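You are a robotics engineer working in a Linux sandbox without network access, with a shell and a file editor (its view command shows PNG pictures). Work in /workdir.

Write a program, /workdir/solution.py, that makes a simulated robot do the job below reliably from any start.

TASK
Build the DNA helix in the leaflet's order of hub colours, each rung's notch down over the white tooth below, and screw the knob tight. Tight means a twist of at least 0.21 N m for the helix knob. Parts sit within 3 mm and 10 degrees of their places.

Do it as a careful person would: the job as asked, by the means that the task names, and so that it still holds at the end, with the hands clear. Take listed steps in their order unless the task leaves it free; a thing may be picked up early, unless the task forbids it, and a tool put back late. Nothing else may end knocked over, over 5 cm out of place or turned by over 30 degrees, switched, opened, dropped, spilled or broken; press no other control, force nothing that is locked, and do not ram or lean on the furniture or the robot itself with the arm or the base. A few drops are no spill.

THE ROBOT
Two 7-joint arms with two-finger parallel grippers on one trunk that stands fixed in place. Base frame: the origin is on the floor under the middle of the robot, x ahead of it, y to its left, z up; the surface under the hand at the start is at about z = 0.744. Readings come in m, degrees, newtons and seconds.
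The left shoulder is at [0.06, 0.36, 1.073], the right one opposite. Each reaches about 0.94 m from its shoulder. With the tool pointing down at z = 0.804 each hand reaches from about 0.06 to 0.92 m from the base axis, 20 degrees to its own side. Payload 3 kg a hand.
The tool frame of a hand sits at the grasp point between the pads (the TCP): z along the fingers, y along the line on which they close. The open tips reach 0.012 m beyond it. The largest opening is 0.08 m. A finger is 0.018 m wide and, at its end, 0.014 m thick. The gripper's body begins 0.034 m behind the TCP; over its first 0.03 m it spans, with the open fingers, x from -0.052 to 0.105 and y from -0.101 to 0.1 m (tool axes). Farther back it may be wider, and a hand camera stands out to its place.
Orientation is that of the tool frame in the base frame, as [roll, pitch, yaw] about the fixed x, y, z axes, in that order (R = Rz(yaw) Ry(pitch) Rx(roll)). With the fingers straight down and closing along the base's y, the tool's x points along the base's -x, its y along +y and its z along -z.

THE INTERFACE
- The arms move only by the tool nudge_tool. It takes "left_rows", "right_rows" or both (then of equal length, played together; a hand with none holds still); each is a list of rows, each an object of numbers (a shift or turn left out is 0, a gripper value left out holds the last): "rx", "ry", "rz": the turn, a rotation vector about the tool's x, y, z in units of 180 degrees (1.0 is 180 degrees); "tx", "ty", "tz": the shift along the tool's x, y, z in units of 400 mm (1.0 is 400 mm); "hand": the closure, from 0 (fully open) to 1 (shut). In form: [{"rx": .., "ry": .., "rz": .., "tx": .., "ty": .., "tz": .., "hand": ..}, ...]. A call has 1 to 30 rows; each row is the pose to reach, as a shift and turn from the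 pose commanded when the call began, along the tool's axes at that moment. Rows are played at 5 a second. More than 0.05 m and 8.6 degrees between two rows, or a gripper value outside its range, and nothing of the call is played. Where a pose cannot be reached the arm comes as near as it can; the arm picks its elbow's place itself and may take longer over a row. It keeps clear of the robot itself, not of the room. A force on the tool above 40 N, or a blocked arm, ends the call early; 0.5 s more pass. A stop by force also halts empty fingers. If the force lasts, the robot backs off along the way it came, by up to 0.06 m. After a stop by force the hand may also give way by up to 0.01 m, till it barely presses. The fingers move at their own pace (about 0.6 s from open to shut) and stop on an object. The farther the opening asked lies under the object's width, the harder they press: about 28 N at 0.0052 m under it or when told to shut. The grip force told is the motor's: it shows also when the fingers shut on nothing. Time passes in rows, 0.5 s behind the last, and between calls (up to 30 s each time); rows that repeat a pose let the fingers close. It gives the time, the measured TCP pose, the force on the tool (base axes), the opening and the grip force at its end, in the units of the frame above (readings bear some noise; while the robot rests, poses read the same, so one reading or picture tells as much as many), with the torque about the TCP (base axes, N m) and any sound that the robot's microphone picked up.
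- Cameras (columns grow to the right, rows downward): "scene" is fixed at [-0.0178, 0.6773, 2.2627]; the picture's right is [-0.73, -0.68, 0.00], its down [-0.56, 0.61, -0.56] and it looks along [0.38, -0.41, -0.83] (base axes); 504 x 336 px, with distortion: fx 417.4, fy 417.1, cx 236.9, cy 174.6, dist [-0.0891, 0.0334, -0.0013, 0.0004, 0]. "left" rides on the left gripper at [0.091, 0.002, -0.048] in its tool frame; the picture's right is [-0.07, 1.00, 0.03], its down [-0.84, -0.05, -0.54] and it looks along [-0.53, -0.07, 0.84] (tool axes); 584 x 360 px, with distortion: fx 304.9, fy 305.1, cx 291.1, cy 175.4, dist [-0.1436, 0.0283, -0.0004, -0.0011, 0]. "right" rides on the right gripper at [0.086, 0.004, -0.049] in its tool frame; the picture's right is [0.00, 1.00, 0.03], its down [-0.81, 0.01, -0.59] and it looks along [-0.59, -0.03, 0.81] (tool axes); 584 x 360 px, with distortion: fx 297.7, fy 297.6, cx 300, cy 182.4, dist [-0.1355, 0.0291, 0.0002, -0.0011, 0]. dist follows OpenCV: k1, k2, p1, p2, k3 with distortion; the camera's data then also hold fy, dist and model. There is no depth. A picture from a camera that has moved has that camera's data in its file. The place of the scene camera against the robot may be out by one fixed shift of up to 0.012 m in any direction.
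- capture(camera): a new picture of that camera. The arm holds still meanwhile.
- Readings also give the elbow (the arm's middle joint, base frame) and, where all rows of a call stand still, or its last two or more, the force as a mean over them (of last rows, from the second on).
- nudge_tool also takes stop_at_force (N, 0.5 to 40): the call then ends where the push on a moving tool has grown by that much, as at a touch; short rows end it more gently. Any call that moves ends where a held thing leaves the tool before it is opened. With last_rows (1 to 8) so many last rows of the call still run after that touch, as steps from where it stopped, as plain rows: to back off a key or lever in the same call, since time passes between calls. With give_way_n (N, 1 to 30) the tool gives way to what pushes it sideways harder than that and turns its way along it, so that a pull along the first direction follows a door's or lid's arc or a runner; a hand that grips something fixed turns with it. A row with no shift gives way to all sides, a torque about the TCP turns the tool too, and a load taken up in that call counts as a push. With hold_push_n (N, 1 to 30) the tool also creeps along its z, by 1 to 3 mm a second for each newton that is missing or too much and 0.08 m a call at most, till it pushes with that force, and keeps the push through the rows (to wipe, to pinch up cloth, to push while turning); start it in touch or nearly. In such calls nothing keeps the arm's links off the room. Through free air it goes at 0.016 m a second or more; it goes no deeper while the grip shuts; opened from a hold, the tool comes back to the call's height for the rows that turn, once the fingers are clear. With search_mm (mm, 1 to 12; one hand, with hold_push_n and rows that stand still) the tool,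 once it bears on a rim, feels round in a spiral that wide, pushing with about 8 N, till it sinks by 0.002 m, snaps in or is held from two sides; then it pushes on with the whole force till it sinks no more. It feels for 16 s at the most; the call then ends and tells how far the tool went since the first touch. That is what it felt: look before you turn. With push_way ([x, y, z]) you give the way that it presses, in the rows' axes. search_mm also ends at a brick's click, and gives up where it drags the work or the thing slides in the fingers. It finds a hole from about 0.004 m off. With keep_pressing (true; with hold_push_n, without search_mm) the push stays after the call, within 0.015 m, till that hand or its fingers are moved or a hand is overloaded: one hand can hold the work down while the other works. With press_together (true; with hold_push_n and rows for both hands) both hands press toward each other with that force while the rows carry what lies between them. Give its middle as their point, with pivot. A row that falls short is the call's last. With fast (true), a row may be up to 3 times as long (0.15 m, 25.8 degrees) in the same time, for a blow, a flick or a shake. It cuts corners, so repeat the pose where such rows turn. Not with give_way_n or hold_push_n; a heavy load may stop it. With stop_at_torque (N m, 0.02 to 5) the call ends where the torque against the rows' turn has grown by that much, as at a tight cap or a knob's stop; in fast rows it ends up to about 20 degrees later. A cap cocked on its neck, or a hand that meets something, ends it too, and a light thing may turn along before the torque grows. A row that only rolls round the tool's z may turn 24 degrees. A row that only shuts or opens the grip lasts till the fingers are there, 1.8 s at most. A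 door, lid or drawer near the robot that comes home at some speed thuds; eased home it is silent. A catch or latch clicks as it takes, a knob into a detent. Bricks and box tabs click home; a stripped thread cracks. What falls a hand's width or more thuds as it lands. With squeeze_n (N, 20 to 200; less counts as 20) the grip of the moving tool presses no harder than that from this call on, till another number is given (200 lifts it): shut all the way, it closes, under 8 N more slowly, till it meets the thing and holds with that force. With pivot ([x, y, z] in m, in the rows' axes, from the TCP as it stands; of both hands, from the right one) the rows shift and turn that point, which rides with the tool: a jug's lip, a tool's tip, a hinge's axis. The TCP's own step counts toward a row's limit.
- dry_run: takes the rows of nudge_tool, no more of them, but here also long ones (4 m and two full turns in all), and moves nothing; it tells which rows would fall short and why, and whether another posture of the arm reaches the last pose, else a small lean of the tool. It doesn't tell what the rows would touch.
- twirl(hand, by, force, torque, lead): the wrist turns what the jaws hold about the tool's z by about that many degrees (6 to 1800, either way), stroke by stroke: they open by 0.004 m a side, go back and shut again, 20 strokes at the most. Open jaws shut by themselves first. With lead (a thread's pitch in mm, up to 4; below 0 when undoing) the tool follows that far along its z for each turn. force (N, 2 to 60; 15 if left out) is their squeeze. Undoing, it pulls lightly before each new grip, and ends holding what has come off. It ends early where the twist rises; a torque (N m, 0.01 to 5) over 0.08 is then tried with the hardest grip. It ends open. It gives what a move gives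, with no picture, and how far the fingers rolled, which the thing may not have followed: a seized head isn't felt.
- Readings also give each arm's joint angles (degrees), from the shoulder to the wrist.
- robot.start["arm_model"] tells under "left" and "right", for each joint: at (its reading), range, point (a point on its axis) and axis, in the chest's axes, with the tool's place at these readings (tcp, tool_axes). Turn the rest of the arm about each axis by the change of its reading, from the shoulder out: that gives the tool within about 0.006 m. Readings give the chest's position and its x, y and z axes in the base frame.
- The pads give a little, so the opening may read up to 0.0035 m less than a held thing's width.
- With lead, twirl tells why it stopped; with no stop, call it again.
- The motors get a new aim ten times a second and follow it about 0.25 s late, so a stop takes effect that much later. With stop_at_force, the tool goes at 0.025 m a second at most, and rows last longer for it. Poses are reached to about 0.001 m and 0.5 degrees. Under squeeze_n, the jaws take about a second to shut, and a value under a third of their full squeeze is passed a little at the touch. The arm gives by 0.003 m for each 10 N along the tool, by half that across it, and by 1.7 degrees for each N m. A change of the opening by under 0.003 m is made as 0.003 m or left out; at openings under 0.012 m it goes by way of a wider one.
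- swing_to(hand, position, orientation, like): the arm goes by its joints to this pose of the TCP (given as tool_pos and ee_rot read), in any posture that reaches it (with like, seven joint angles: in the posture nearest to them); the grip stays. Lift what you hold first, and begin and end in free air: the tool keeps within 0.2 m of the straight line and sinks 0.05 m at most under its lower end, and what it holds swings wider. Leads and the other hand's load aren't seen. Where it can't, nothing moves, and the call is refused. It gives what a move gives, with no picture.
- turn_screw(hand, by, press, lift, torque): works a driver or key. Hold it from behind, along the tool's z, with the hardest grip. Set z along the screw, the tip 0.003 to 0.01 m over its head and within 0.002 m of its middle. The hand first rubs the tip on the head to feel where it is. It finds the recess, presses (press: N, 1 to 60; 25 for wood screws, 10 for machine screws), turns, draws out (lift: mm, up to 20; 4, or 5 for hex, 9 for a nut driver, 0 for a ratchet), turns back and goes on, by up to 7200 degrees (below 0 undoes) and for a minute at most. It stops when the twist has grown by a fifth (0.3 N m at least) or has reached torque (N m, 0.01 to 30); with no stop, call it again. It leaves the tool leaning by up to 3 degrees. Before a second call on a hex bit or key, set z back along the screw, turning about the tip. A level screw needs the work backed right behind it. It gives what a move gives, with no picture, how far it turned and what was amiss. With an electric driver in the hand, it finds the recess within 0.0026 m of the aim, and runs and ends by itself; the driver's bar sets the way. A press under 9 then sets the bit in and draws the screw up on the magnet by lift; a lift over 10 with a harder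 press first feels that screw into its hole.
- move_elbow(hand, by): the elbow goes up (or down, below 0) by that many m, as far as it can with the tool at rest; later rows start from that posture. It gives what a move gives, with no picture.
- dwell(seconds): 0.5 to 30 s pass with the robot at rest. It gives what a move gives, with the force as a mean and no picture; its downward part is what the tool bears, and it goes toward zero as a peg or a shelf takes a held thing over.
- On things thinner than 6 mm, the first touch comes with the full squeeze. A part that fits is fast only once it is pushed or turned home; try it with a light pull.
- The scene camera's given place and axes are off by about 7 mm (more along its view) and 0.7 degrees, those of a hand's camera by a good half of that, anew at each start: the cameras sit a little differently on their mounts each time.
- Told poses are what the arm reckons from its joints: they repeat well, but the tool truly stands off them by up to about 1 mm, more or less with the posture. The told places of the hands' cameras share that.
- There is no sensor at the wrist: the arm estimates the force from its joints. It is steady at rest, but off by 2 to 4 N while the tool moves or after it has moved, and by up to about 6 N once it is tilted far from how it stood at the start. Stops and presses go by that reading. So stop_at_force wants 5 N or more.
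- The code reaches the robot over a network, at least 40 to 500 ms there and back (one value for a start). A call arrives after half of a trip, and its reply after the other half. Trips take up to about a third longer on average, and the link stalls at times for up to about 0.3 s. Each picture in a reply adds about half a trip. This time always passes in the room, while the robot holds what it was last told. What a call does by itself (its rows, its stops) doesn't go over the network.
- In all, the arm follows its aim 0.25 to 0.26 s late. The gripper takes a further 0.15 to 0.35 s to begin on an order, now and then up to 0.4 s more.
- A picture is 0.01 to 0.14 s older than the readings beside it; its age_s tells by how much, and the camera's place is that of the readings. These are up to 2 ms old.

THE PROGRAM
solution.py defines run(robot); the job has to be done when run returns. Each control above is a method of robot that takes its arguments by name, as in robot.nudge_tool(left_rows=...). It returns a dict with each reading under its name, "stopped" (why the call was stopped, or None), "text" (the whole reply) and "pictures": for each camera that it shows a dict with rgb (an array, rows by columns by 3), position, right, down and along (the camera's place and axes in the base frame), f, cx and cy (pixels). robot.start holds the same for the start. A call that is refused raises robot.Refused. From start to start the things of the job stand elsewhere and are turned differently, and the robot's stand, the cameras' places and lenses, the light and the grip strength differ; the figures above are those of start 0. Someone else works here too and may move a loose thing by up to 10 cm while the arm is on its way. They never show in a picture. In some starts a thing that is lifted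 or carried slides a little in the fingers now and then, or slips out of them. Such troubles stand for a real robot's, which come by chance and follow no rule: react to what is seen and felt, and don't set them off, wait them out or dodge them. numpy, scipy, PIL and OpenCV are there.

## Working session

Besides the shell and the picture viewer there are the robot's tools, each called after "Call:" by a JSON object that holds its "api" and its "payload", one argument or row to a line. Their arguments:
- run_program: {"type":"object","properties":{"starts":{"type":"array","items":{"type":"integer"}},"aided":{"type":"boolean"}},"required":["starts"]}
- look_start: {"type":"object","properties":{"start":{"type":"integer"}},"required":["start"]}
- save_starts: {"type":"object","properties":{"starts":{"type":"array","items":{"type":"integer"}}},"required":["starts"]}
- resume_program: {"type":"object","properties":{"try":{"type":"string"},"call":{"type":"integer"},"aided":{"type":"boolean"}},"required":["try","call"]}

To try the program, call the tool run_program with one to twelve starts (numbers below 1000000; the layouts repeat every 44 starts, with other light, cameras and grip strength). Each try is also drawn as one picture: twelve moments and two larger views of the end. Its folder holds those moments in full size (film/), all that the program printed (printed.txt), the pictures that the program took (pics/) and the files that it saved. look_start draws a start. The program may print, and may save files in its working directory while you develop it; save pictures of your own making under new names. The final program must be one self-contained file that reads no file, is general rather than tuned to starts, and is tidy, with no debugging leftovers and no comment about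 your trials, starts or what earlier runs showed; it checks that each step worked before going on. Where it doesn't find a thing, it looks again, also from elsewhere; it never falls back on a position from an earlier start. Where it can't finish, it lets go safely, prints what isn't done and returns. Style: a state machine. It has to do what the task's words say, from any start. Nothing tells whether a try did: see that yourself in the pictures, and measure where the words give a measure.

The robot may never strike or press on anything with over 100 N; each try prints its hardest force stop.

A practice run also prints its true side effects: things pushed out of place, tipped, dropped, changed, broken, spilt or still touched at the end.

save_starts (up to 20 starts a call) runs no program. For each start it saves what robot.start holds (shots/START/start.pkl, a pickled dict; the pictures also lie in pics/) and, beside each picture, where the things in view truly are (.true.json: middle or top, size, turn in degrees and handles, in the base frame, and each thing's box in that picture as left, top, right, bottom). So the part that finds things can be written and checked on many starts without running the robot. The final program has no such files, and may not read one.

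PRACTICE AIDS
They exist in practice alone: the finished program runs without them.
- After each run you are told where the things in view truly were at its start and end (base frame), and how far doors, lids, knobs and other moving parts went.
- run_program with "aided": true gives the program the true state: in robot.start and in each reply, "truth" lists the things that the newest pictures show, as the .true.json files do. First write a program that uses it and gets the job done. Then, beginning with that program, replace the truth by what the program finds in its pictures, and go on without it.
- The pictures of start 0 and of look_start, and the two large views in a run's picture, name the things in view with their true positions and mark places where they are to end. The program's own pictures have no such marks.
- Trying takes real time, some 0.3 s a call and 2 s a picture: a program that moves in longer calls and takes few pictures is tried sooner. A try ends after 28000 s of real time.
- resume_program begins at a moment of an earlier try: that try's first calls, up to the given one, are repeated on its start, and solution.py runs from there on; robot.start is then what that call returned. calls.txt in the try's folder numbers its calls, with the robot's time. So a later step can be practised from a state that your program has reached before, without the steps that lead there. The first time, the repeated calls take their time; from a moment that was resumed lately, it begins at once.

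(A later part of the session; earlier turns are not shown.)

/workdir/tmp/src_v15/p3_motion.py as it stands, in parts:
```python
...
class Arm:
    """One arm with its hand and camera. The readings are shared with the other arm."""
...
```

```bash
cd /workdir && sed -n 520,1095p src/p4_job.py
```

```text
                if 2 * votes[order] - votes.total() >= 2:
                    self.order = order
                    print("The leaflet's order:", ", ".join(order))
                    return State.SURVEY
        raise Trouble("the leaflet is not to be read")

    def measure_stand(self):
        """Finds the rod's place and the way that the topmost tooth points."""
        room, level = self.room, len(self.room.stack)
        views = self.views_of(room.seat(level))
        base = fit_outline(views, BASE_PARTS + room.stack_parts(), room.stand.frame,
                           flat_spread(0.004, 0.0), reaches=LONG_REACHES)
        fit = fit_outline(views, BASE_PARTS + ROD_PARTS, base.frame, flat_spread(0.001, 0.0))
        if fit.support < 0.3:
            raise Trouble("the stand is not where it was")
        room.stand.p = fit.frame.p
        if level == RUNG_COUNT or self.stand_yaw_known and self.go_on() is State.CHECK_RUNG:
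            yaw = room.stand.yaw
        elif level == 0:
            yaw = find_tooth(views, room.stand.p)
        else:
            top = find_threaded(views, self.place_of(level - 1), room.stand.p)
            yaw = top and top.yaw - TWIST * (level - 1)
        if yaw is None:
            raise Trouble("the topmost tooth is not to be seen")
        room.stand.yaw = yaw
        self.stand_measured = self.stand_yaw_known = True
        return self.go_on()

    def check_stand(self, view, rod_shows=True):
        """Makes sure that this view has the stand where it was, before a hand moves on near it."""
        room, seat = self.room, self.room.seat(len(self.room.stack))
        base = fit_outline([view], BASE_PARTS + room.stack_parts(), room.stand.frame,
                           flat_spread(0.002, 0.0))
        gone = not rod_shows or base.seen > 70 and base.support < 0.32
        if gone and not self.missed_before(seat):
            self.missed_at.append(seat)
            self.stand_measured = False
            raise Trouble("the stand is not where it was")

    def views_of(self, target):
        """Views of a point on the rod's axis from several sides."""
        sides, views = ((40.0, (10, 20, 0)), (-15.0, (0, 10, 20)), (-70.0, (10, 20, 0))), []
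        for arm, (turn, tilts) in product(self.arms, sides):
            shot = self.look(arm, target, (0.2, 0.23, 0.26, 0.3), turn * arm.sign, tilts)
            if shot:
                views.append(arm.develop(shot))
                self.check_stand(views[-1])
        if not views:
            raise Trouble("no camera gets a view of the stand")
        return views

    def close_views(self, place, turns, tilts):
        """Yields the nearer hand's views of the place from these sides. It has to lean back
        to see a place near its shoulder."""
        arm = self.nearest_first(place)[0]
        for turn in turns:
            aim = (arm, place, (0.2, 0.24, 0.28, 0.33), turn * arm.sign)
            shot = self.look(*aim, tilts) or self.look(*aim, (-20.0, -35.0))
            if shot:
                yield arm.develop(shot, self.room.screens())

    def look_down(self, place):
        """A steep, close view, which brings the rungs and trays there up to date."""
        room = self.room
        view = next(self.close_views(place, (0.0, 60.0, -60.0), (-8.0, 5.0, 18.0)), None)
        if view is None:
            raise Trouble(f"no camera gets a view of {place.round(3)}")
        for tray in room.trays:
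            fit = fit_outline([view], TRAY_PARTS, tray.frame, flat_spread(0.003, 1.0))
            if fit.seen > 60 and fit.support > 0.35:
                tray.p, tray.yaw = fit.frame.p, upright(fit.frame).yaw
        seen = find_rungs(view, place, 0.13, 0.13, room.ground)
        room.rungs = seen + [old for old in room.rungs if not any(map(old.is_like, seen))]
        if len(room.rungs) + len(room.stack) > RUNG_COUNT:
            raise Trouble("a rung has been moved")
        return view

    def look_round(self, place):
        return list(self.close_views(place, (-65.0, 0.0, 65.0), (22.0, 12.0, 0.0)))

    def look_at_rung(self, sought):
        """The rung as a close look finds it. One view will do if it plainly lies flat, face up."""
        room, view = self.room, self.look_down(sought.p)
        listed = min((rung for rung in room.rungs if rung.colour == sought.colour),
                     key=lambda rung: gap(rung.p, sought.p))
        plain = listed is not sought and not sought.roll and gap(listed.p, sought.p) < 0.01
        if plain and not self.wary and lettering([view], listed) > 0:
            return listed
        support, rung = rung_as_it_lies([view, *self.look_round(sought.p)], listed)
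        if support < 0.4:
            self.looked_in_vain.append(sought.p)
            raise Trouble(f"the {sought.name} is not where it was")
        flat = Thing(room.ground(rung.p), rung.yaw, rung.colour)
        low = rung.middle[2] < flat.middle[2] + 0.002
        if low and abs(rung.roll) < 15.0 and abs(rung.lean) < 3.0:
            rung = flat
        room.remove(listed)
        room.add(rung)
        return rung

    def look_at_knob(self, sought):
        """The knob as a close look finds it."""
        room, views = self.room, self.look_round(sought.p)
        self.look_down(sought.p)
        for place in views and find_knobs(views, sought.p, 0.04, 0.04, room.on_table, 0.0):
            support, knob = knob_as_it_lies(views, room.ground(place))
            if support > 0.5 and room.is_free(knob.p, 0.02):
                room.knob = knob
                return knob
        self.looked_in_vain.append(sought.p)
        raise Trouble("the knob is not where it was")

    # ---- fetching
    def place_of(self, level):
        """The part of this level as it is to sit on the stand."""
        colour = self.order[level] if level < RUNG_COUNT else ""
        return Thing(self.room.seat(level), self.room.stand.yaw + TWIST * level, colour)

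    def hover(self, arm, grip, goal):
        """The pose that has the goal's part just over the rod's tip."""
        rise = self.room.table + ROD_TOP + HOVER - goal.p[2]
        return arm.unwound(grip.on(goal)).shifted(UP * rise)

    def can_lead(self, arm, grip, goal, margin):
        """Whether the hand can go with this grip all the way along the rod."""
        obstacles = self.room.obstacles(without=self.room.stand)
        seated = arm.unwound(grip.on(goal))
        return all(arm.reaches(pose, margin, LEAST_BEND)
                   and obstacles.clearance(arm, pose, grip.opening) > margin
                   for pose in (seated, *seated.towards(self.hover(arm, grip, goal), 0.02, 90.0)))

    def placing_cost(self, arm, grip, goal):
        if not self.can_lead(arm, grip, goal, 0.003):
            return np.inf
        seated = arm.unwound(grip.on(goal))
        watching, _ = next(self.watch_posts(arm, grip, goal), (np.inf, None))
        return (abs(arm.twist(seated)) / 200 + 5 * max(0.06 - arm.spare_reach(seated), 0.0)
                + max(EASY_BEND - arm.bend(seated), 0.0) / 10 + watching)

    def placings(self, goal):
        """The (arm, grip) pairs that can bring the goal's part down the rod, the best first."""
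        grips = THREADING_GRIPS if goal.colour else [SCREWING_GRIP]
        options = [(min(self.placing_cost(arm, grip, way) for way in goal.turnings()), arm, grip)
                   for arm, grip in product(self.arms, grips)]
        options.sort(key=lambda option: option[0])
        return [(arm, grip) for cost, arm, grip in options if cost < min(options[0][0] + 0.5, 10)]

    def watch_posts(self, placer, grip, goal):
        """Yields (cost, pose) for the other hand to see the held part and the rod from the side."""
        watcher, hub = self.other(placer), self.room.stand.p + UP * (ROD_TOP + HOVER + 0.008)
        hover, seated = self.hover(placer, grip, goal), placer.unwound(grip.on(goal))
        hand = hand_cloud(grip.width)
        spots = hover.frame(hand[:, :3])

        def cost(stance):
            distance, yaw, tilt = stance
            return abs(abs(yaw - hover.yaw) - 90) / 60 + 5 * (distance - 0.28) + abs(tilt - 32) / 60

        yaws = hover.yaw + np.outer((-1, 1), np.arange(45, 151, 15)).ravel()
        stances = product((0.28, 0.32, 0.37, 0.43, 0.5), yaws, (32.0, 42.0, 52.0, 22.0))
        for stance in sorted(stances, key=cost):
            pose = watcher.facing(hub - UP * 0.03, *stance)
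            eye = pose.frame(watcher.mount.p)
            sight = np.linspace(eye, hub + unit(eye - hub) * HUB_RADIUS, 40)
            if (watcher.reaches(pose, 0.01)
                    and min(watcher.apart(pose, placer, held) for held in (hover, seated)) > 0.05
                    and np.min(np.linalg.norm(sight[:, None] - spots, axis=2) - hand[:, 3]) > 0.004
                    and next(self.vantages(watcher, hub - UP * 0.03, [stance]), None)):
                yield cost(stance), pose

    def plan_fetch(self, thing, placings, room):
        """How to take the thing: straight to the rod if a placing hand can grip it as it lies,
        else to a place on the table where one can. None if it is out of reach."""
        obstacles, emptied = room.obstacles(), room.obstacles(without=thing)
        level = thing.tipped(0.0).around(thing.middle) if thing.colour else thing.tipped(0.0)

        def ways(arm, grip, margin=MARGINS[0]):
            free = [way for way in (level if thing.fallen else thing).turnings()
                    if self.can_grip(arm, grip, way, obstacles, margin)]
            return sorted(free, key=lambda way: abs(arm.twist(arm.unwound(grip.on(way)))))

        for arm, grip in [] if thing.lean or thing.roll else placings:
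            for way in ways(arm, grip):
                return Plan(-1.0, arm, grip, way, None)
        targets = list(islice(self.layings(*placings[0], level, emptied), 70))
        for margin, grip, arm in product(MARGINS, carrying_grips(bool(thing.colour)),
                                         self.nearest_first(thing.p)):
            for way, target in product(ways(arm, grip, margin)[:1], targets):
                for turned_target in target.turnings():
                    if self.can_lay(arm, grip, turned_target, emptied):
                        return Plan(grip.cost + 10 * MARGINS.index(margin), arm, grip, way,
                                    turned_target)
        return None

    def plan_righting(self, thing):
        """How to take a fallen thing and set it down as near to upright as the hand can turn it."""
        emptied = self.room.obstacles(without=thing)
        holds = [(arm, grip, way) for tilt, arm, way
                 in product(RIGHTING_TILTS, self.nearest_first(thing.p), thing.turnings())
                 for grip in righting_grips(way, tilt) if self.can_grip(arm, grip, way, emptied)]
        for angle, (arm, grip, way) in product(np.arange(0.0, abs(thing.fallen) + 10, 10.0), holds):
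            tipped = way.tipped(np.copysign(angle, way.fallen))
            if min(RIGHTING_TILTS) <= grip.on(tipped).tilt <= max(RIGHTING_TILTS):
                for target in self.layings(arm, grip, tipped, emptied, spots=6):
                    return Plan(0.0, arm, grip, way, target)
        return None

    def can_wait(self, thing, placings):
        """Low for a thing that is easy to take now, or that the growing stack will shut in."""
        later = replace(self.room, stack=[thing] * RUNG_COUNT)
        plans = [self.plan_fetch(thing, placings, room) for room in (self.room, later)]
        cost_now, cost_later = (plan.cost if plan else 40.0 for plan in plans)
        return cost_now - 0.5 * cost_later

    def fetch(self):
        room, goal = self.room, self.place_of(len(self.room.stack))
        placings = self.placings(goal)
        if not placings or self.spare_over(room.stand.p) < 0.0:
            return State.DRAW_NEAR
        things = [thing for thing in (*room.rungs, room.knob)
                  if thing and thing.colour == goal.colour]
        if not things:
            raise Trouble(f"no {goal.name} is to be seen")
        if self.lost_at is None:
            thing = min(things, key=lambda thing: self.can_wait(thing, placings))
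        else:
            thing, self.lost_at = min(things, key=lambda thing: gap(thing.p, self.lost_at)), None
        thing = self.look_at_rung(thing) if thing.colour else self.look_at_knob(thing)
        plan = thing.fallen and self.plan_righting(thing) or self.plan_fetch(thing, placings, room)
        if plan is None:
            self.slide_clear(thing)
            raise Trouble(f"the {goal.name} could not be gripped where it lay")
        self.park(self.other(plan.arm))
        if not self.pick_up(plan.arm, plan.grip, plan.thing):
            raise Trouble(f"the {goal.name} did not come into the hand")
        if plan.target:
            self.put_down(plan.arm, plan.target)
            return State.FETCH
        self.placer = plan.arm
        self.goal = min(goal.turnings(),
                        key=lambda way: self.placing_cost(plan.arm, plan.grip, way))
        return State.ALIGN

    def spare_over(self, foot):
        """How much reach the nearer arm has to spare over the knob, if the stand is there."""
        arm = self.nearest_first(foot)[0]
        top = foot + SCREWING_GRIP.local.p + UP * (ROD_TOP + ABOVE)
        return arm.spare_reach(Pose(top, bearing(top - arm.shoulder)))

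    def draw_near(self):
        """Takes a stand that is out of reach by its rod, and sets it a little nearer."""
        room, arm = self.room, self.nearest_first(self.room.stand.p)[0]
        outward, others = bearing(room.stand.p - arm.shoulder), Obstacles(room.loose_solids(), 0.0)
        feet = [room.stand.p - heading(outward + turn) * way
                for way in (0.04, 0.025, 0.012) for turn in range(-75, 76, 15)]
        foot = max((foot for foot in feet if others.distance(foot[None])[0] > BASE_RADIUS + 0.004),
                   key=self.spare_over, default=None)
        poses = [pinch(room.stand.p, outward, tilt, max(ROD_TOP - 0.025, room.stack_top() + 0.004))
                 for tilt in (20.0, 30.0, 40.0)]
        pose = next((pose for pose in poses if arm.reaches(pose.shifted(UP * ABOVE), 0.01)), None)
        if foot is None or pose is None:
            raise Trouble("the stand is out of reach")
        self.park(self.other(arm))
        arm.spread(0.03)
        self.travel(arm, pose.shifted(UP * ABOVE), within=0.001)
        if arm.feel_to(pose) and abs(arm.spread(0.0) - 2 * ROD_RADIUS) < 0.0035:
            lifted = pose.shifted(UP * 0.014)
            arm.move(lifted, step=0.003, within=0.008)
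            arm.feel_to(lifted.shifted(foot - room.stand.p))
            arm.feel_to(arm.aim.at_height(pose.p[2] - 0.004), step=0.001, force=30.0)
            room.stand.p, self.stand_measured = foot, False
        self.let_go(arm, 0.03)
        self.patience -= 8
        return State.SURVEY

    # ---- bringing a part down the rod
    def sight_rod(self, view):
        """The level direction across this view, and how far the rod shows off its place."""
< truncated lines 280-282 >
...      self.check_stand(view, rod_shows=offset is not None)
        return across, offset or 0.0

    def sight_held(self, view):
        """The held part's frame in the other hand's view, if it still sits well in the fingers."""
        placer = self.placer
        self.check_hold(placer)
        expected = placer.held_frame()
        fit = fit_thing([view], parts_of(placer.held), expected,
                        (0.004, 0.0002, 0.003, 0.3, 4.0, 0.3), placer.fingers(0.001))
        slide = expected.inverse() @ fit.frame
        if fit.support < 0.35 or np.abs(slide.p).max() > 0.004 or slide.R[2, 2] < np.cos(0.09):
            raise Trouble(f"the {placer.held.name} has slid in the fingers")
        return fit.frame

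    def levelled(self, pose, held):
        """The pose, tilted about the hub so that a rung that has tipped in the fingers comes
        level. A cocked rung jams on the rod."""
        placer, sag = self.placer, np.degrees(held.R[:, 2] @ heading(pose.yaw))
        if abs(sag) < 1.6 or not self.goal.colour:
            return pose
        local = Pose.of(held.inverse() @ placer.tool(), placer.grip.local.yaw)
        placer.grip = replace(placer.grip, local=local)
        hub = local.frame.inverse()(UP * HUB_HEIGHT / 2)
        level = replace(pose, tilt=max(pose.tilt + sag, THREADING_TILT - 2.5))
        return level.shifted(pose.frame(hub) - level.frame(hub))

    def align(self):
        """Brings the held part over the rod, going by both hands' cameras. After a false start
        it aims a little farther or shorter."""
        placer, watcher, goal = self.placer, self.other(self.placer), self.goal
        hover = self.hover(placer, placer.grip, goal)
        self.travel(placer, hover.shifted(UP * 0.02))
        placer.move(hover, step=0.01, within=0.001)
        self.check_hold(placer)
        posts = islice(self.watch_posts(placer, placer.grip, goal), 12)
        vantage = next((pose for _, pose in posts if self.route(watcher, pose)), None)
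        if vantage is None:
            raise Trouble(f"the {watcher.side} hand gets no view of the rod")
        self.travel(watcher, vantage)
        shot = watcher.snap()
        held = self.sight_held(watcher.develop(shot))
        side, side_offset = self.sight_rod(watcher.develop(shot, placer.fingers(0.001)))
        load = moved(parts_of(placer.held), placer.held_frame())
        front, front_offset = self.sight_rod(placer.view(load))
        offset = np.linalg.solve(np.array([side, front, UP]), (side_offset, front_offset, 0.0))
        beyond = heading(hover.yaw) * AIMS[self.false_starts % len(AIMS)]
        entry = self.levelled(hover, held).shifted(TRUST * (goal.p + offset - held.p) + beyond)
        self.entry = entry.at_height(self.hover(placer, placer.grip, goal).p[2])
        return State.THREAD

    def feel_in(self, start, depth, spacing, tries):
        """Takes the held part down by this depth, trying places round the start till it goes,
        or till the rod holds it back. The knob may meet its thread a little sooner."""
        placer = self.placer
        for step in SEARCH[:tries]:
            over = start.shifted(turned(start.yaw) @ (*step, 0.0) * spacing)
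            placer.move(over, step=0.005)
            self.check_hold(placer)
            if (placer.feel_to(over.shifted(-UP * depth), step=0.0012, force=6.0)
                    or not self.goal.colour and start.p[2] - placer.aim.p[2] > depth - 0.004
                    or not placer.feel_to(placer.aim.at_height(start.p[2]))):
                return True
        return False

    def thread(self):
        """Feels for the rod's tip with the held part, leads the part down, and lets go. A rung
        that catches on the tip may turn in the fingers unfelt, so the other hand looks at it. It
        also has to pass the shoulder under the rod's thread."""
        placer, goal = self.placer, self.goal
        depth = THREAD_LENGTH - (0.004 if goal.colour else 0.009)
        self.false_starts += 1
        sunk = self.feel_in(self.entry, HOVER + depth, 0.0015, 33)
        held = self.sight_held(self.other(placer).view())
        if not sunk or self.room.table + ROD_TOP - held.p[2] < depth - 0.0065:
            self.stand_measured = False
            raise Trouble(f"the {goal.name} did not go on to the rod")
        self.false_starts = 0
        placer.move(self.levelled(placer.aim, held))
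        if goal.colour and self.feel_in(placer.aim, 0.009, 0.001, 11):
            sink = goal.p[2] - placer.held_frame().p[2]
            seated = replace(placer.aim, p=placer.tool().p + UP * sink)
            placer.feel_to(seated.shifted(UP * 0.008), step=0.005)
            placer.feel_to(seated, step=0.001, force=6.0)
            self.led_home = placer.holds() and placer.miss(seated) < 0.002
        placer.spread(placer.grip.opening)
        placer.held = placer.grip = None
        placer.move(placer.aim.backed_off(0.075), step=0.012, within=0.02)
        placer.resume()
        return State.CHECK_RUNG if goal.colour else State.CHECK_KNOB

    def check_rung(self):
        """Makes sure that the newest rung sits down over the tooth. One glance will do for a
        rung that was led all the way on to another one. A rung that stays askew after it was
        turned shows where the tooth truly is."""
        room, goal = self.room, self.place_of(len(self.room.stack))
        glance, self.led_home, rung = self.led_home and room.stack, False, None
        if glance:
            self.open_hand(self.placer)
            fit = fit_threaded([self.placer.view()], goal, room.stand.p)
            if fit.support > 0.4 and fit.seen > 40 and fit.frame.p[2] - goal.p[2] < PROUD:
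                rung = goal
        room.rod_taken = True
        rung = rung or find_threaded(self.views_of(goal.p), goal, room.stand.p)
        if rung is None:
            return self.not_on_rod(goal)
        turn = wrap(rung.yaw - goal.yaw)
        if rung.p[2] - goal.p[2] > PROUD or abs(turn) > (3 * ASKEW if self.misfit else ASKEW):
            self.misfit = rung
            return State.RESEAT
        room.stand.yaw += turn - np.clip(turn, -ASKEW, ASKEW)
        room.stack.append(goal)
        room.rod_taken = self.wary = False
        self.misfit, self.patience = None, PATIENCE
        return State.FETCH

    def not_on_rod(self, goal):
        """The stand may have been moved, so this is believed only right after a survey."""
        if self.came_from not in (State.SURVEY, State.MEASURE_STAND, State.CLEAR_TIP):
            raise Trouble(f"the {goal.name} is not to be seen on the rod")
        if goal.colour and self.came_from is not State.CLEAR_TIP:
            return State.CLEAR_TIP
        self.room.rod_taken = False
        return State.FETCH

    def clear_tip(self):
        """A rung that is nowhere to be seen may hang cocked on the rod's tip. The fingers go
        down on both sides of the tip, and lightly push it on."""
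        tip = self.room.stand.p + UP * ROD_TOP
        arm = self.nearest_first(tip)[0]
        pose = arm.unwound(Pose(tip, bearing(tip - arm.shoulder)))
        over = pose.shifted(UP * (HUB_HEIGHT + ABOVE))
        self.park(self.other(arm))
        arm.spread(0.014)
        self.travel(arm, over.shifted(UP * 0.02))
        arm.move(over, within=0.001)
        arm.feel_to(pose.shifted(UP * 0.003), step=0.0012, force=6.0)
        arm.move(over, step=0.012)
        return State.CHECK_RUNG

    def reseat(self):
        """Turns a rung to its place with the fingers loosely round its bar; one that rides on
        the tooth goes to and fro, for its notch to find it. Lifting would jam it on the rod."""
        rung, goal = self.misfit, self.place_of(len(self.room.stack))
        print(f"The {rung.name} does not yet sit right.")
        turn = np.clip(wrap(goal.yaw - rung.yaw), -40.0, 40.0)
        turns = [turn + np.copysign(SLACK, turn)]
        if abs(turn) < 40.0 and rung.p[2] - goal.p[2] > PROUD:
            turns = [turn + 12, turn - 12, turn + SLACK]
        ways = [rung]
        for yaw in rung.yaw + np.array(turns):
            steps = int(abs(yaw - ways[-1].yaw) / 1.5) + 2
            ways += [replace(rung, yaw=yaw) for yaw in np.linspace(ways[-1].yaw, yaw, steps)]
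        for arm, grip in product(self.nearest_first(rung.p), THREADING_GRIPS):
            poses = [arm.unwound(grip.on(way)) for way in ways]
            if all(self.can_lead(arm, grip, way, 0.002) for way in ways[::4]):
                self.park(self.other(arm))
                arm.spread(grip.opening)
                self.travel(arm, poses[0].backed_off(0.075), within=0.001)
                if arm.feel_to(poses[0]):
                    arm.spread(0.016)
                    arm.play(poses, stop_at_force=12.0)
                    arm.spread(grip.opening)
                arm.move(arm.aim.backed_off(0.075), step=0.012)
                self.patience -= 8
                return State.CHECK_RUNG
        raise Trouble(f"no hand gets at the {rung.name}")

    # ---- the knob
    def take_knob(self, turn):
        """Brings the open fingers round the knob on the rod, with this much of the wrist's
        clockwise travel in hand beyond the middle, and feels that it is there. They take it
        high up, or they might catch the top rung's tooth and drag the rungs round."""
        goal = self.place_of(RUNG_COUNT)
        arm = self.nearest_first(goal.p)[0]
        pose = SCREWING_GRIP.on(goal).shifted(UP * (max(self.knob_gap, 0.0) + OVER_TOOTH))
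        pose = replace(pose, yaw=pose.yaw - arm.twist(pose) + turn)
        self.park(self.other(arm))
        arm.spread(SCREWING_GRIP.opening)
        self.travel(arm, pose.shifted(UP * ABOVE), within=0.001)
        there = arm.feel_to(pose) and abs(arm.spread(0.0) - SCREWING_GRIP.width) < 0.0035
        arm.spread(SCREWING_GRIP.opening)
        if not there:
            raise Trouble("the fingers do not get round the knob")
        return arm, pose

    def run_down(self):
        """Spins the knob down to just short of its seat, with a light squeeze."""
        arm, pose = self.take_knob(0.0)
        left, last_joint = 360.0 * self.knob_gap / PITCH - 60.0, arm.reading("joint angles")[-1]
        while left > 45.0:
            if arm.call("twirl", hand=arm.side, by=min(left, 1440.0), lead=1000 * PITCH, force=8):
                break
            left -= max(arm.readings["fingers rolled"], 360.0)
        # The hand may end half a turn on, and only the last joint tells which way round.
        wound = arm.sign * (arm.reading("joint angles")[-1] - last_joint)
        arm.aim = Pose.of(arm.tool(), pose.yaw + wound)
        arm.spread(SCREWING_GRIP.opening)
        arm.move(arm.aim.shifted(UP * ABOVE), pose.shifted(UP * ABOVE))
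        self.patience -= 5
        return State.CHECK_KNOB

    def tighten(self):
        """One stroke with the full grip, pressing the stand on to the table. The twist is the
        wrist's torque over what it reads with open fingers, as a mean over four small turns.
        Slipping fingers twist hard only as they climb a lobe, so each stroke begins elsewhere."""
        arm, pose = self.take_knob(60.0 - 20.0 * len(self.twists) % KNOB_LOBE)

        def stroke(**options):
            for _ in range(24):
                arm.play([replace(arm.aim, yaw=arm.aim.yaw - 5.0)] * 3, **options)
                yield arm.reading("torque")[2]

        idle = np.mean(list(stroke()))
        arm.move(pose, within=0.001)
        arm.spread(0.0)
        arm.play([arm.aim] * 8, hold_push_n=10.0)
        torques, twist = [], 0.0
        for torque in stroke(hold_push_n=10.0):
            torques.append(torque - idle)
            twist = max(twist, sum(torques[-4:]) / 4)
            slid_down = pose.p[2] - arm.tool().p[2] > 0.0045
            if twist >= SURELY_TIGHT or slid_down:
                break
        self.twists.append(twist)
        arm.spread(SCREWING_GRIP.opening)
        arm.resume()
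        self.let_go(arm, OPEN)
        self.patience -= 3
        return State.CHECK_KNOB

    def sight_knob(self, arm):
        """Where this hand's camera sees the knob on the rod, with the height counted from the
        top rung; None if it does not see the knob there."""
        goal, rung = self.place_of(RUNG_COUNT), self.place_of(RUNG_COUNT - 1)
        shots = [self.look(arm, goal.p, (0.22, 0.26, 0.3), turn, (35.0, 27.0, 20.0))
                 for turn in (-25.0, 25.0)]
        views = [arm.develop(shot) for shot in shots if shot]
        fits = [fit_outline(views, KNOB_PARTS, placed(goal.p + UP * lift),
                            (0.002, 0.002, 0.003, 0, 0, 0))
                for lift in (-0.002, 0.001, 0.004, 0.008, 0.012)]
        fit = max(fits, key=lambda fit: fit.support)
        if fit.support < 0.5:
            return None
        top = fit_outline(views, parts_of(rung), rung.frame, (0.001, 0.001, 0.003, 0, 0, 8.0),
                          moved(KNOB_PARTS, fit.frame), LONG_REACHES)
        seat = (top.frame if top.support > 0.4 else rung).p[2] + HUB_HEIGHT
        return fit.frame.p - UP * seat

    def check_knob(self):
        """Sees how far the knob stands over the top rung, and what it still needs. Weak fingers
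        slip before it is surely tight; then it has to prove tight in two strokes out of three."""
        self.room.rod_taken = True
        sightings = [seen for seen in map(self.sight_knob, self.arms) if seen is not None]
        if not sightings:
            return self.not_on_rod(self.place_of(RUNG_COUNT))
        *self.room.stand.p[:2], self.knob_gap = np.mean(sightings, axis=0).tolist()
        if self.came_from is State.THREAD:
            self.patience = PATIENCE
        if self.knob_gap > NEARLY_DOWN:
            return State.RUN_DOWN
        twist = max(self.twists[-3:], default=0.0)
        if twist < SURELY_TIGHT and sum(stroke >= TIGHT for stroke in self.twists[-3:]) < 2:
            return State.TIGHTEN
        for arm in self.arms:
            self.park(arm)
        print(f"The helix is built, and the knob took a twist of {twist:.2f} N m.")
        return State.DONE

    # ---- when something has gone wrong
    def recover(self):
        self.wary = True
        self.empty_hands()
        for arm in self.arms:
            self.park(arm)
        return State.SURVEY

    def give_up(self):
        """A load that cannot be brought to a free place is let straight down till it rests."""
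        print(f"Not done: {len(self.room.stack)} of the {RUNG_COUNT} rungs are set,",
              "and the knob is not tight.")
        try:
            self.empty_hands()
        except Trouble:
            for arm in self.arms:
                if arm.held:
                    arm.feel_to(arm.aim.at_height(self.room.table), force=6.0)
                    self.let_go(arm, arm.grip.opening)
        for arm in self.arms:
            self.park(arm)
        return State.DONE


def run(robot):
    Job(robot).run()
```

```bash
cd /workdir && cat mk.sh; ls src; cat src/dev*.py 2>/dev/null | head -120; cat off.py
```

```text
#!/bin/bash
# mk.sh [dev] : builds solution.py
cd /workdir; cat src/p1_*.py src/p2_*.py src/p3_*.py src/p4_*.py > solution.py
if [ "$1" = dev ]; then cat dev.py >> solution.py; [ -n "$2" ] && cat "$2" >> solution.py; fi
python -m py_compile solution.py && wc -l solution.py
p1_geometry.py
p2_vision.py
p3_motion.py
p4_job.py
# offline: rebuild a Job from a pickled state
exec(open('/workdir/vt.py').read())
def _dec(v, arms=None):
    if isinstance(v, list): return [_dec(x, arms) for x in v]
    if isinstance(v, tuple) and v and isinstance(v[0], str):
        k = v[0]
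        if k == 'Arm': return arms[v[1] == 'right']
        if k == 'State': return State[v[1]]
        if k == 'Frame': return Frame(v[1], v[2])
        if k == 'Pose': return Pose(*v[1:])
        if k in ('Thing', 'Grip', 'Room'): return globals()[k](**{a: _dec(b, arms) for a, b in v[1].items()})
    return v
def load_job(path):
    d = pickle.load(open(path, 'rb'))
    job = Job.__new__(Job); arms = [Arm.__new__(Arm), Arm.__new__(Arm)]
    for a, s in zip(arms, d['arms']):
        a.failed_poses = []; a.__dict__.update({k: _dec(v, arms) for k, v in s.items()}); a.readings = d['readings']
    job.wary = False; job.lost_at = None; job.missed_at = []; job.looked_in_vain = []
    job.__dict__.update({k: _dec(v, arms) for k, v in d['job'].items()}); job.arms = arms; job.truth = d['truth']
    return job
from PIL import Image
def load_shot(job, path, opening=0.08):
    pic = json.load(open(path[:-4] + '.json')); pic['rgb'] = np.array(Image.open(path).convert('RGB'))
    arm = job.arms['right' in os.path.basename(path)]
    tool = told_frame(pic) @ arm.mount.inverse()
    return arm, (pic, moved(finger_parts(opening, 0.006), tool))
def load_view(job, path, screens=(), opening=0.08):
    arm, shot = load_shot(job, path, opening); return arm.develop(shot, screens)

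def load_cap(path):
    job = load_job(path); d = pickle.load(open(path, 'rb'))
    arm = job.arms[d['hand'] == 'right']; job.who = d['who']; job.n = int(os.path.basename(path)[4:8])
    shot = (d['pic'], moved(finger_parts(float(arm.reading('opening')), 0.006), arm.tool()))
    return job, arm, shot
def caps(run, pat='*'): return sorted(glob.glob(f'/workdir/runs/{run}/cap_*_{pat}.pkl'))
def near_truth(job, p, name='helix rung'):
    T = [t for t in job.truth if t['name'] == name]
    return min(T, key=lambda t: np.linalg.norm(np.array(t['centre']) - p - UP * .009)) if T else None
```

```bash
cd /workdir && cat dev.py; sed -n 1,200p src/p1_geometry.py
```

```text
# ======================= development logging only (never part of the final file)
import pickle, time, traceback, inspect, builtins
np.set_printoptions(precision=4, suppress=True, linewidth=200)
_log = open('log.txt', 'w'); _T = {'truth': [], 'n': 0, 'job': None, 'clock': 0, 'state': ''}
def L(*a):
    _log.write(f"[{_T['n']} {_T['clock']:.0f}s] " + ' '.join(str(x) for x in a) + '\n'); _log.flush()
def print(*a):
    e = __import__('sys').exc_info()[1]
    if e and not isinstance(e, Trouble): L('EXC', traceback.format_exc())
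    L('PRINT', *a); builtins.print(f"[{_T['n']}]", *a)
def near_truth(p, name='helix rung'):
    T = [t for t in _T['truth'] if t['name'] == name]
    return min(T, key=lambda t: np.linalg.norm(np.array(t['centre']) - p - UP * .009)) if T else None
def brief(t): return None if t is None else f"{t['centre']} yaw {t['yaw']} tilt {t['tilt']} z {t['foot_top_z']}"
class Spy:
    def __init__(s, r): s.r = r; s.start = r.start; s.Refused = r.Refused
    def __getattr__(s, name):
        def f(**k):
            rep = getattr(s.r, name)(**k); _T['n'] += 1
            if rep.get('truth'):
                old = {(t['name'], tuple(t['centre'])) for t in _T['truth']}
                _T['truth'] = rep['truth']
            _T['clock'] = rep.get('clock', _T['clock'])
            if name == 'capture':
                _T['pic'] = _T.get('pic', 0) + 1; L('  capture', k['camera'], _T['pic'])
                if _T['job']:
                    d = _plain(_T['job']); d.update(pic=rep['pictures'][k['camera']], hand=k['camera'], state=_T['state'], who=[f.function for f in inspect.stack()[1:9]])
                    pickle.dump(d, open(f"cap_{_T['n']:04d}_{_T['state']}_{k['camera']}.pkl", 'wb'))
            else:
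                h = k.get('hand') or ('left' if 'left_rows' in k else 'right')
                o = {a: b for a, b in k.items() if not a.endswith('rows')}
                L('   ', name[:5], h[0], len(k.get(h + '_rows', [])), o, rep[h + '_tool_pos'], rep[h + '_ee_rot'], 'F', rep[h + '_wrist_force'], 'T', rep[h + '_torque'], 'op', rep[h + '_opening'], 'J', [round(x) for x in rep[h + '_joint angles']], ('STOP ' + rep['stopped'][:90]) if rep['stopped'] else '', [(t['yaw']) for n in ('helix knob', 'helix stand') for t in _T['truth'] if t['name'] == n] if _T['state'] == 'tighten' else '')
                extra = [l for l in rep['text'].split('\n') if l and not l.startswith(('left', 'right', 'clock', 'chest', 'truth'))]
                if extra and (name != 'nudge_tool' or any(w in rep['text'] for w in ('sound', 'short', 'heard', 'sank'))): L('     TEXT', ' | '.join(extra)[:500])
            return rep
        return f
def spy_on(owner, name, after):
    real = owner[name] if isinstance(owner, dict) else getattr(owner, name)
    def f(*a, **k):
        r = real(*a, **k)
        try: after(r, *a, **k)
        except Exception: L('logfail', name, traceback.format_exc(limit=2))
        return r
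    if isinstance(owner, dict): owner[name] = f
    else: setattr(owner, name, f)
def _state(name):
    real = getattr(Job, name)
    def f(self):
        _T['job'] = self; _T['state'] = name; L('STATE', name, 'level', len(self.room.stack))
        try: pickle.dump(_plain(self), open(f"st_{_T['n']:04d}_{name}.pkl", 'wb'))
        except Exception: L('nopickle', traceback.format_exc(limit=1))
        return real(self)
    setattr(Job, name, f)
def _enc(v):
    if isinstance(v, State): return ('State', v.name)
    if isinstance(v, Arm): return ('Arm', v.side)
    if isinstance(v, Frame): return ('Frame', v.R, v.p)
    if isinstance(v, Pose): return ('Pose', v.p, v.yaw, v.tilt, v.roll)
    if isinstance(v, Thing): return ('Thing', {k: _enc(x) for k, x in v.__dict__.items()})
    if isinstance(v, Grip): return ('Grip', {k: _enc(x) for k, x in v.__dict__.items()})
    if isinstance(v, Room): return ('Room', {k: _enc(x) for k, x in v.__dict__.items()})
    if isinstance(v, (list, deque)): return [_enc(x) for x in v]
    return v
def _plain(job):
    return {'job': {k: _enc(v) for k, v in job.__dict__.items() if k not in ('arms', 'survey_shots')},
            'arms': [{k: _enc(v) for k, v in a.__dict__.items() if k not in ('robot', 'readings')} for a in job.arms],
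            'readings': {k: v for k, v in job.arms[0].readings.items() if k.startswith(('left_', 'right_', 'chest'))}, 'truth': _T['truth']}
for _s in State:
    if hasattr(Job, _s.name.lower()): _state(_s.name.lower())
G = globals()
def _stock(r, job, shots):
    R = job.room
    L('stock', r, len(R.rungs), 'rungs', len(R.trays), 'trays; stand', R.stand and R.stand.p, 'knob', R.knob and R.knob.p, 'true', brief(near_truth(np.zeros(3), 'helix knob')))
spy_on(Job, 'take_stock', _stock)
spy_on(Job, 'feel_table', lambda r, job, arm: L('table', arm.side, round(r, 4), brief(near_truth(np.zeros(3), 'helix stand'))))
spy_on(G, 'fit_mounts', lambda r, s: L('mount', r and [f.p for f in r], Counter(x[0] for x in s)))
spy_on(G, 'read_header', lambda r, *a: L('header', r and (''.join(c[0] for c in r[0]), r[1].p)))
spy_on(G, 'find_tooth', lambda r, v, foot: L('tooth', r, len(v), foot, brief(near_truth(foot, 'helix stand'))))
spy_on(G, 'rod_offset', lambda r, *a: L('rod', r[0], r[1] if r[1] is None else round(r[1] * 1000, 2)))
for _n in ('look_at_rung', 'look_at_knob'): spy_on(Job, _n, lambda r, job, t: L('close', r.colour, r.p, round(r.yaw, 1), round(r.lean), round(r.roll), 'true', brief(near_truth(r.p, 'helix rung' if r.colour else 'helix knob'))))
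spy_on(Job, 'pick_up', lambda r, job, arm, g, t: L('pick', r, arm.side, 'w', g.width, 'tilt', g.local.tilt, 'op', g.opening, 'cost', round(g.cost, 2), 'true', brief(near_truth(t.p + UP * .05, 'helix rung' if t.colour else 'helix knob'))))
def _fit(r, views, parts, frame, spread, screens=()):
    who = inspect.stack()[2].function
    if who != 'find_rungs':
        d = frame.inverse() @ r.frame
        L('fit', who, 'd', (d.p * 1000).round(1), Rotation.from_matrix(d.R).as_rotvec(degrees=True).round(1), 'sup', round(r.support, 2), r.seen, '| at', r.frame.p, round(bearing(r.frame.R[:, 0]), 1), 'true', brief(near_truth(r.frame.p, 'helix knob' if len(parts) == 2 else 'helix rung')))
spy_on(G, 'fit_thing', _fit)
spy_on(G, 'find_threaded', lambda r, v, g, f: L('found_threaded', r, bar_match(v, g.p + UP * BAR_HIGH, g.colour).max()))
def _thr(r, views, goal, foot):
    d = goal.frame.inverse() @ r.frame
    L('threaded', goal.colour, len(views), round(r.support, 2), r.seen, d and ((d.p * 1000).round(1), Rotation.from_matrix(d.R).as_rotvec(degrees=True).round(1)), 'true', brief(near_truth(goal.p)), 'goal yaw', round(wrap(goal.yaw), 1))
spy_on(G, 'fit_threaded', _thr)
def _lost(r, arm):
    if arm.held is not None and not r and not _T.get('lost'): _T['lost'] = 1; L('LOST', arm.held.name, arm.reading('opening'))
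    if r: _T['lost'] = 0
spy_on(Arm, 'holds', _lost)
def _odd(r, job, shots):
    for t in _T['truth']:
        if t['name'] in ('helix rung', 'helix knob', 'helix stand') and t['tilt']: L('ODD', t['name'], brief(t))
spy_on(Job, 'take_stock', _odd)
spy_on(Job, 'tighten', lambda r, job: L('twist', job.twists, brief(near_truth(np.zeros(3), 'helix knob')), brief(near_truth(np.zeros(3), 'helix stand'))))
spy_on(Job, 'run_down', lambda r, job: L('rundown', brief(near_truth(np.zeros(3), 'helix knob')), brief(near_truth(np.zeros(3), 'helix stand'))))
spy_on(Job, 'check_knob', lambda r, job: L('knobgap', round(job.knob_gap * 1000, 2), r, brief(near_truth(np.zeros(3), 'helix knob'))))
spy_on(Job, 'feel_in', lambda r, job, st, d, sp, n: L('feel_in', n, r, (turned(st.yaw).T @ (job.placer.aim.p - st.p) / sp)[:2].round()))
spy_on(G, 'rung_as_it_lies', lambda r, v, h: L('lies', len(v), round(r[0], 2), r[1].middle, round(r[1].yaw), round(r[1].lean, 1), round(r[1].roll, 1), 'letters', round(lettering(v, r[1]), 2)))
spy_on(Job, 'plan_righting', lambda r, j, k: L('righting', r and (r.arm.side, round(r.grip.on(r.thing).tilt), round(r.grip.on(r.target).tilt), round(r.target.lean + r.target.roll), r.grip.local.p)))
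spy_on(Job, 'untangle', lambda r, j, a: L('UNTANGLE', a.side))
_run = run
def run(robot):
    t0 = time.process_time()
    try: _run(Spy(robot))
    except Exception: L(traceback.format_exc()); builtins.print(traceback.format_exc()[-150:])
    L('END cpu', round(time.process_time() - t0), 'MB', __import__('resource').getrusage(0).ru_maxrss // 1024); builtins.print('calls', _T['n'], 'clock', _T['clock'])
"""Builds the DNA helix in the leaflet's order and screws the knob tight.

Each rung is fetched from its tray and laid on the bare table, taken again by one bar with
the hand leaning away from the hub (so that the hand passes the rod), lined up over the rod
while the other hand's camera watches, and led all the way down on to the tooth below.
The knob is set on the same way, spun down, and tightened by the wrist's torque reading.
The state machine is the class Job at the end of the file.
Lengths are in metres, angles in degrees, and places in the base frame unless told otherwise.
"""
from collections import Counter, deque, namedtuple
from dataclasses import dataclass, field, replace
from enum import Enum, auto
from functools import cached_property, lru_cache
from heapq import heappop, heappush
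from itertools import count, islice, product

import cv2
import numpy as np
from scipy.ndimage import gaussian_filter1d, maximum_filter1d
from scipy.optimize import least_squares
from scipy.spatial.transform import Rotation

# ---------------------------------------------------------------------------- the kit
# A rung's own frame: origin under the hub, the bar of the hub's colour along -x, the notch
# along -y. The stand's frame is that of the lowest rung, at the height of the table.
RUNG_COUNT = 10
TWIST, NOTCH = 36.0, -90.0
HUB_RADIUS, HUB_HEIGHT, HOLE_RADIUS = 0.016, 0.015, 0.0045
BAR_ROOT, BAR_END, BAR_HALF, BAR_LOW, BAR_HIGH = 0.0155, 0.049, 0.0056, 0.002, 0.0116
RUNG_HALF, CAP_ORBIT, CAP_HALF = 0.058, 0.053, 0.0165
TOOTH_ORBIT, TOOTH_HEIGHT = 0.012, 0.004
BASE_RADIUS, BASE_HEIGHT, COLLAR_TOP = 0.0648, 0.0145, 0.026
ROD_RADIUS, ROD_TOP, THREAD_LENGTH, PITCH = 0.004, 0.191, 0.016, 0.00125
KNOB_RADIUS, KNOB_HEIGHT, STEM_RADIUS, STEM_HEIGHT = 0.016, 0.021, 0.007, 0.007
HEAD_RADIUS, HEAD_MIDDLE, KNOB_LOBE, FALLEN_LEAN = 0.0146, 0.014, 45.0, 44.0
TRAY_HALF, TRAY_FLOOR, TRAY_RIM, TRAY_WALL = (0.155, 0.1125), 0.004, 0.016, 0.003
SHEET_WIDTH, SHEET_LEAN = 0.42, 28.0
HEADER_HEIGHT, HEADER_END, LETTER_SIZE = 0.2545, 0.18, 0.00784
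PARTNER = {"red": "green", "green": "red", "blue": "yellow", "yellow": "blue"}
# For each paint: its hue, how far off that it still counts, and its chroma in poor light.
PAINTS = {"red": (33.0, 40.0, 0.22), "yellow": (78.0, 40.0, 0.22),
          "green": (157.0, 60.0, 0.18), "blue": (251.0, 60.0, 0.21)}
TRAY_HUE = 72.0

# ---------------------------------------------------------------------------- geometry
UP = np.array([0.0, 0.0, 1.0])
FINGERS_DOWN = np.diag([-1.0, 1.0, -1.0])
MOST_SINK = 0.015


def wrap(angle):
    return (angle + 180.0) % 360.0 - 180.0


def unit(vector):
    return vector / np.linalg.norm(vector)


def heading(angle):
    """The level unit vector(s) at this bearing."""
    angle = np.radians(angle)
    return np.stack([np.cos(angle), np.sin(angle), np.zeros_like(angle)], axis=-1)


def bearing(vector):
    return np.degrees(np.arctan2(vector[1], vector[0]))


def gap(a, b):
    """The level distance between two points."""
    return float(np.hypot(a[0] - b[0], a[1] - b[1]))


def turned(yaw=0.0, pitch=0.0, roll=0.0):
    """Rz(yaw) Ry(pitch) Rx(roll)."""
    angles = np.radians([yaw, pitch, roll])
    (cz, cy, cx), (sz, sy, sx) = np.cos(angles), np.sin(angles)
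    return np.array([[cz * cy, cz * sy * sx - sz * cx, cz * sy * cx + sz * sx],
                     [sz * cy, sz * sy * sx + cz * cx, sz * sy * cx - cz * sx],
                     [-sy, cy * sx, cy * cx]])


class Frame(namedtuple("Frame", "R p")):
    """A rigid placement: axes as the columns of R, origin p."""

    def __call__(self, points):
        return np.asarray(points) @ self.R.T + self.p

    def __matmul__(self, inner):
        return Frame(self.R @ inner.R, self(inner.p))

    def inverse(self):
        return Frame(self.R.T, -self.R.T @ self.p)

    def offset(self, other):
        """How far the two frames lie apart, a degree counting as 1.5 mm."""
        turn = np.degrees(Rotation.from_matrix(self.R.T @ other.R).magnitude())
        return max(np.linalg.norm(self.p - other.p), 0.0015 * turn)


def placed(p, yaw=0.0, pitch=0.0, roll=0.0):
    return Frame(turned(yaw, pitch, roll), np.asarray(p, float))


@dataclass(eq=False)
class Thing:
    """Something at rest: p is the point under its middle, as low as it reaches. A fallen thing
    may lean about its y and roll about its x."""
    p: np.ndarray
    yaw: float = 0.0
    colour: str = ""
    lean: float = 0.0
    roll: float = 0.0

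    @property
    def frame(self):
        if not self.lean and not self.roll:
            return placed(self.p, self.yaw)
        return (placed(self.middle, self.yaw, self.lean, self.roll)
                @ placed(-UP * (HUB_HEIGHT / 2 if self.colour else HEAD_MIDDLE)))

    @property
    def middle(self):
        """The middle of a rung's hub, or of the knob's head."""
        *level, cosine = turned(0.0, self.lean, self.roll)[:, 2]
        sine = np.hypot(*level)
        if self.colour:
            return self.p + UP * (HUB_RADIUS * sine + HUB_HEIGHT / 2 * abs(cosine))
        return self.p + UP * max(STEM_RADIUS * sine + HEAD_MIDDLE * cosine,
                                 HEAD_RADIUS * sine + (HEAD_MIDDLE - STEM_HEIGHT) * abs(cosine))

    @property
    def fallen(self):
        """The angle by which it has fallen over; 0 if it would come to rest upright."""
        angle = self.roll if self.colour else self.lean
        return angle if abs(angle) > 25.0 else 0.0

    def around(self, middle):
        return replace(self, p=self.p + middle - self.middle)

    def tipped(self, angle):
        """The same thing if it had fallen over by this angle."""
        return replace(self, lean=0.0, roll=angle) if self.colour else replace(self, lean=angle)

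    @property
    def name(self):
        return f"{self.colour} rung" if self.colour else "knob"

    def is_like(self, other):
        """Whether both are sightings of the same thing. A fallen rung may lie across another."""
        alike = self.colour == other.colour and abs(wrap(self.yaw - other.yaw)) < 25.0
        return gap(self.p, other.p) < (0.028 if alike else 0.01)

    def turnings(self):
        """All ways to tell how it lies; there are several for the knob, as it is round."""
        if self.colour:
            return [self]
        if self.lean % 180:
            return [self, replace(self, yaw=self.yaw + 180.0, lean=-self.lean)]
        return [replace(self, yaw=yaw) for yaw in range(0, 360, 20)]


@dataclass(frozen=True, eq=False)
class Pose:
    """A place of the TCP. At yaw 0 the hand's camera looks along +x; a positive tilt swings
    the fingers forward, which brings the camera down. Yaw counts on past a half turn."""
    p: np.ndarray
    yaw: float
    tilt: float = 0.0
    roll: float = 0.0

    @staticmethod
    def of(frame, near):
        """The pose of a tool's frame, with its yaw counted near the one given."""
        angles = Rotation.from_matrix(frame.R @ FINGERS_DOWN).as_euler("ZYX", degrees=True)
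        return Pose(frame.p, near + wrap(angles[0] - near), -angles[1], angles[2])

    @cached_property
    def frame(self):
        return Frame(turned(self.yaw, -self.tilt, self.roll) @ FINGERS_DOWN, self.p)

    def shifted(self, shift):
        return replace(self, p=self.p + shift)

    def at_height(self, z):
        return self.shifted(UP * (z - self.p[2]))

    def backed_off(self, distance):
        return self.shifted(-self.frame.R[:, 2] * distance)

    def towards(self, goal, step, turn):
        """Evenly spaced poses up to the goal, no more than step and turn apart. They sink
        slowly, as something may have been moved under the hand."""
        swing = np.array([goal.yaw - self.yaw, goal.tilt - self.tilt, goal.roll - self.roll])
        shift = goal.p - self.p
        steps = int(np.ceil(max(np.linalg.norm(shift) / step, np.linalg.norm(swing) / turn,
                                -shift[2] / MOST_SINK, 1)))
        start = np.array([self.yaw, self.tilt, self.roll])
        return [Pose(self.p + shift * share, *(start + swing * share))
                for share in np.arange(1, steps + 1) / steps]
```

```bash
cd /workdir && grep -n "def find_knobs" -A48 src/p2_vision.py; cat runs/054_start7571/printed.txt | head -12; tail -3 runs/054_start7571/calls.txt; ls runs/054_start7571/film
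```

```text
401:def find_knobs(views, middle, half_x, half_y, on_table, support):
402-    """Places of the knob, a dark spot with light on most sides, the likeliest first."""
403-    grid, lift = level_grid(middle, half_x, half_y, 0.003), UP * 0.7 * KNOB_HEIGHT
404-    disc = cv2.getStructuringElement(cv2.MORPH_ELLIPSE, (9, 9))
405-    scores = []
406-    for view in views:
407-        black = view.sample("black", grid + lift) - 3.0 * (view.sample("vivid", grid + lift) > 0.5)
408-        seen, total = (cv2.filter2D(np.float32(layer), -1, disc / disc.sum())
409-                       for layer in (np.isfinite(black), np.nan_to_num(black)))
410-        around = [view.sample("black", grid + lift + way * (KNOB_RADIUS + 0.01))
411-                  for way in heading(np.arange(0.0, 360.0, 30.0))]
412-        contrast = total / np.where(seen > 0.6, seen, np.nan) - around
413-        scores.append(np.sort(contrast, axis=0)[2:7].mean(axis=0))
414-    score = cv2.GaussianBlur(mean_seen(scores), (0, 0), 1.0)
415-    hints = [(score[index], grid[index]) for index in peaks(score, 0.4, 9) if on_table(grid[index])]
416-    return best_fitting(views, KNOB_PARTS, hints, support)
417-
418-
419-def knob_as_it_lies(views, place):
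420-    """(support, knob) at about this place: upright, on its head, on its rim or on its side."""
421-    options = []
422-    for lean, yaw in ((0.0, 0.0), (180.0, 0.0), *product((FALLEN_LEAN, 90.0), range(0, 360, 40))):
423-        fit = fit_outline(views, parts_of(Thing(place, lean=lean)), placed(place, yaw),
424-                          flat_spread(0.005, 15.0), reaches=LONG_REACHES)
425-        options.append((fit.support + 0.08 * (lean == 0), replace(upright(fit.frame), lean=lean)))
426-    return max(options, key=lambda option: option[0])
427-
428-
429-def find_trays(views, middle, half_x, half_y):
430-    """The trays on the table at the middle's height."""
431-    step = 0.004
432-    length, width = (2 * half / step for half in TRAY_HALF)
433-    hints = []
434-    for yaw in np.arange(0.0, 180.0, 4.0):
435-        reach = np.hypot(half_x, half_y)
436-        grid = placed(middle + UP * TRAY_RIM, yaw)(level_grid(np.zeros(3), reach, reach, step))
437-        tan = mean_seen(np.sign([view.sample("tan", grid) - 0.45 for view in views]))
438-        inner, edge, outer = (cv2.boxFilter(tan, -1, (round(width + grow), round(length + grow)),
439-                                            normalize=False) for grow in (-8, 0, 8))
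440-        score = (2 * edge - inner - outer) / (16 * (length + width))
441-        hints += [(score[index], placed(grid[index] - UP * TRAY_RIM, yaw))
442-                  for index in peaks(score, 0.45, 25)]
443-    trays = []
444-    for _, frame in sorted(hints, key=lambda hint: -hint[0]):
445-        if len(trays) < 2 and all(gap(tray.p, frame.p) > 0.2 for tray in trays):
446-            trays.append(upright(fit_outline(views, TRAY_PARTS, frame,
447-                                             flat_spread(0.01, 3.0)).frame))
448-    return trays
449-
The leaflet's order: red, blue, green, yellow, yellow, red, green, blue, red, yellow
FETCH: the yellow rung did not come into the hand
FETCH: the blue rung could not be gripped where it lay
FETCH: the right arm was stopped: stopped in row 18 (right hand): the held thing left the tool; the commanded pose is now the measured one
FETCH: the knob is not where it was
FETCH: no knob is to be seen
FETCH: no knob is to be seen
FETCH: no knob is to be seen
FETCH: no knob is to be seen
FETCH: no knob is to be seen
FETCH: no knob is to be seen
FETCH: no knob is to be seen
1689 2407.8 s nudge_tool
1690 2408.7 s nudge_tool
1691 2412.3 s nudge_tool
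00_0s.png
01_50s.png
02_113s.png
03_233s.png
04_376s.png
05_574s.png
06_786s.png
07_971s.png
08_1193s.png
09_1628s.png
10_2009s.png
11_2412s.png
```

```bash
cd /workdir && cat > tmp/stop470.py <<'EOF'
class _Halt(Exception): pass
_real_call = Arm.call
def _call(self, control, **k):
    if _T['clock'] > 470: raise _Halt()
    return _real_call(self, control, **k)
Arm.call = _call
EOF
./mk.sh dev tmp/stop470.py
```

```text
2587 solution.py
```

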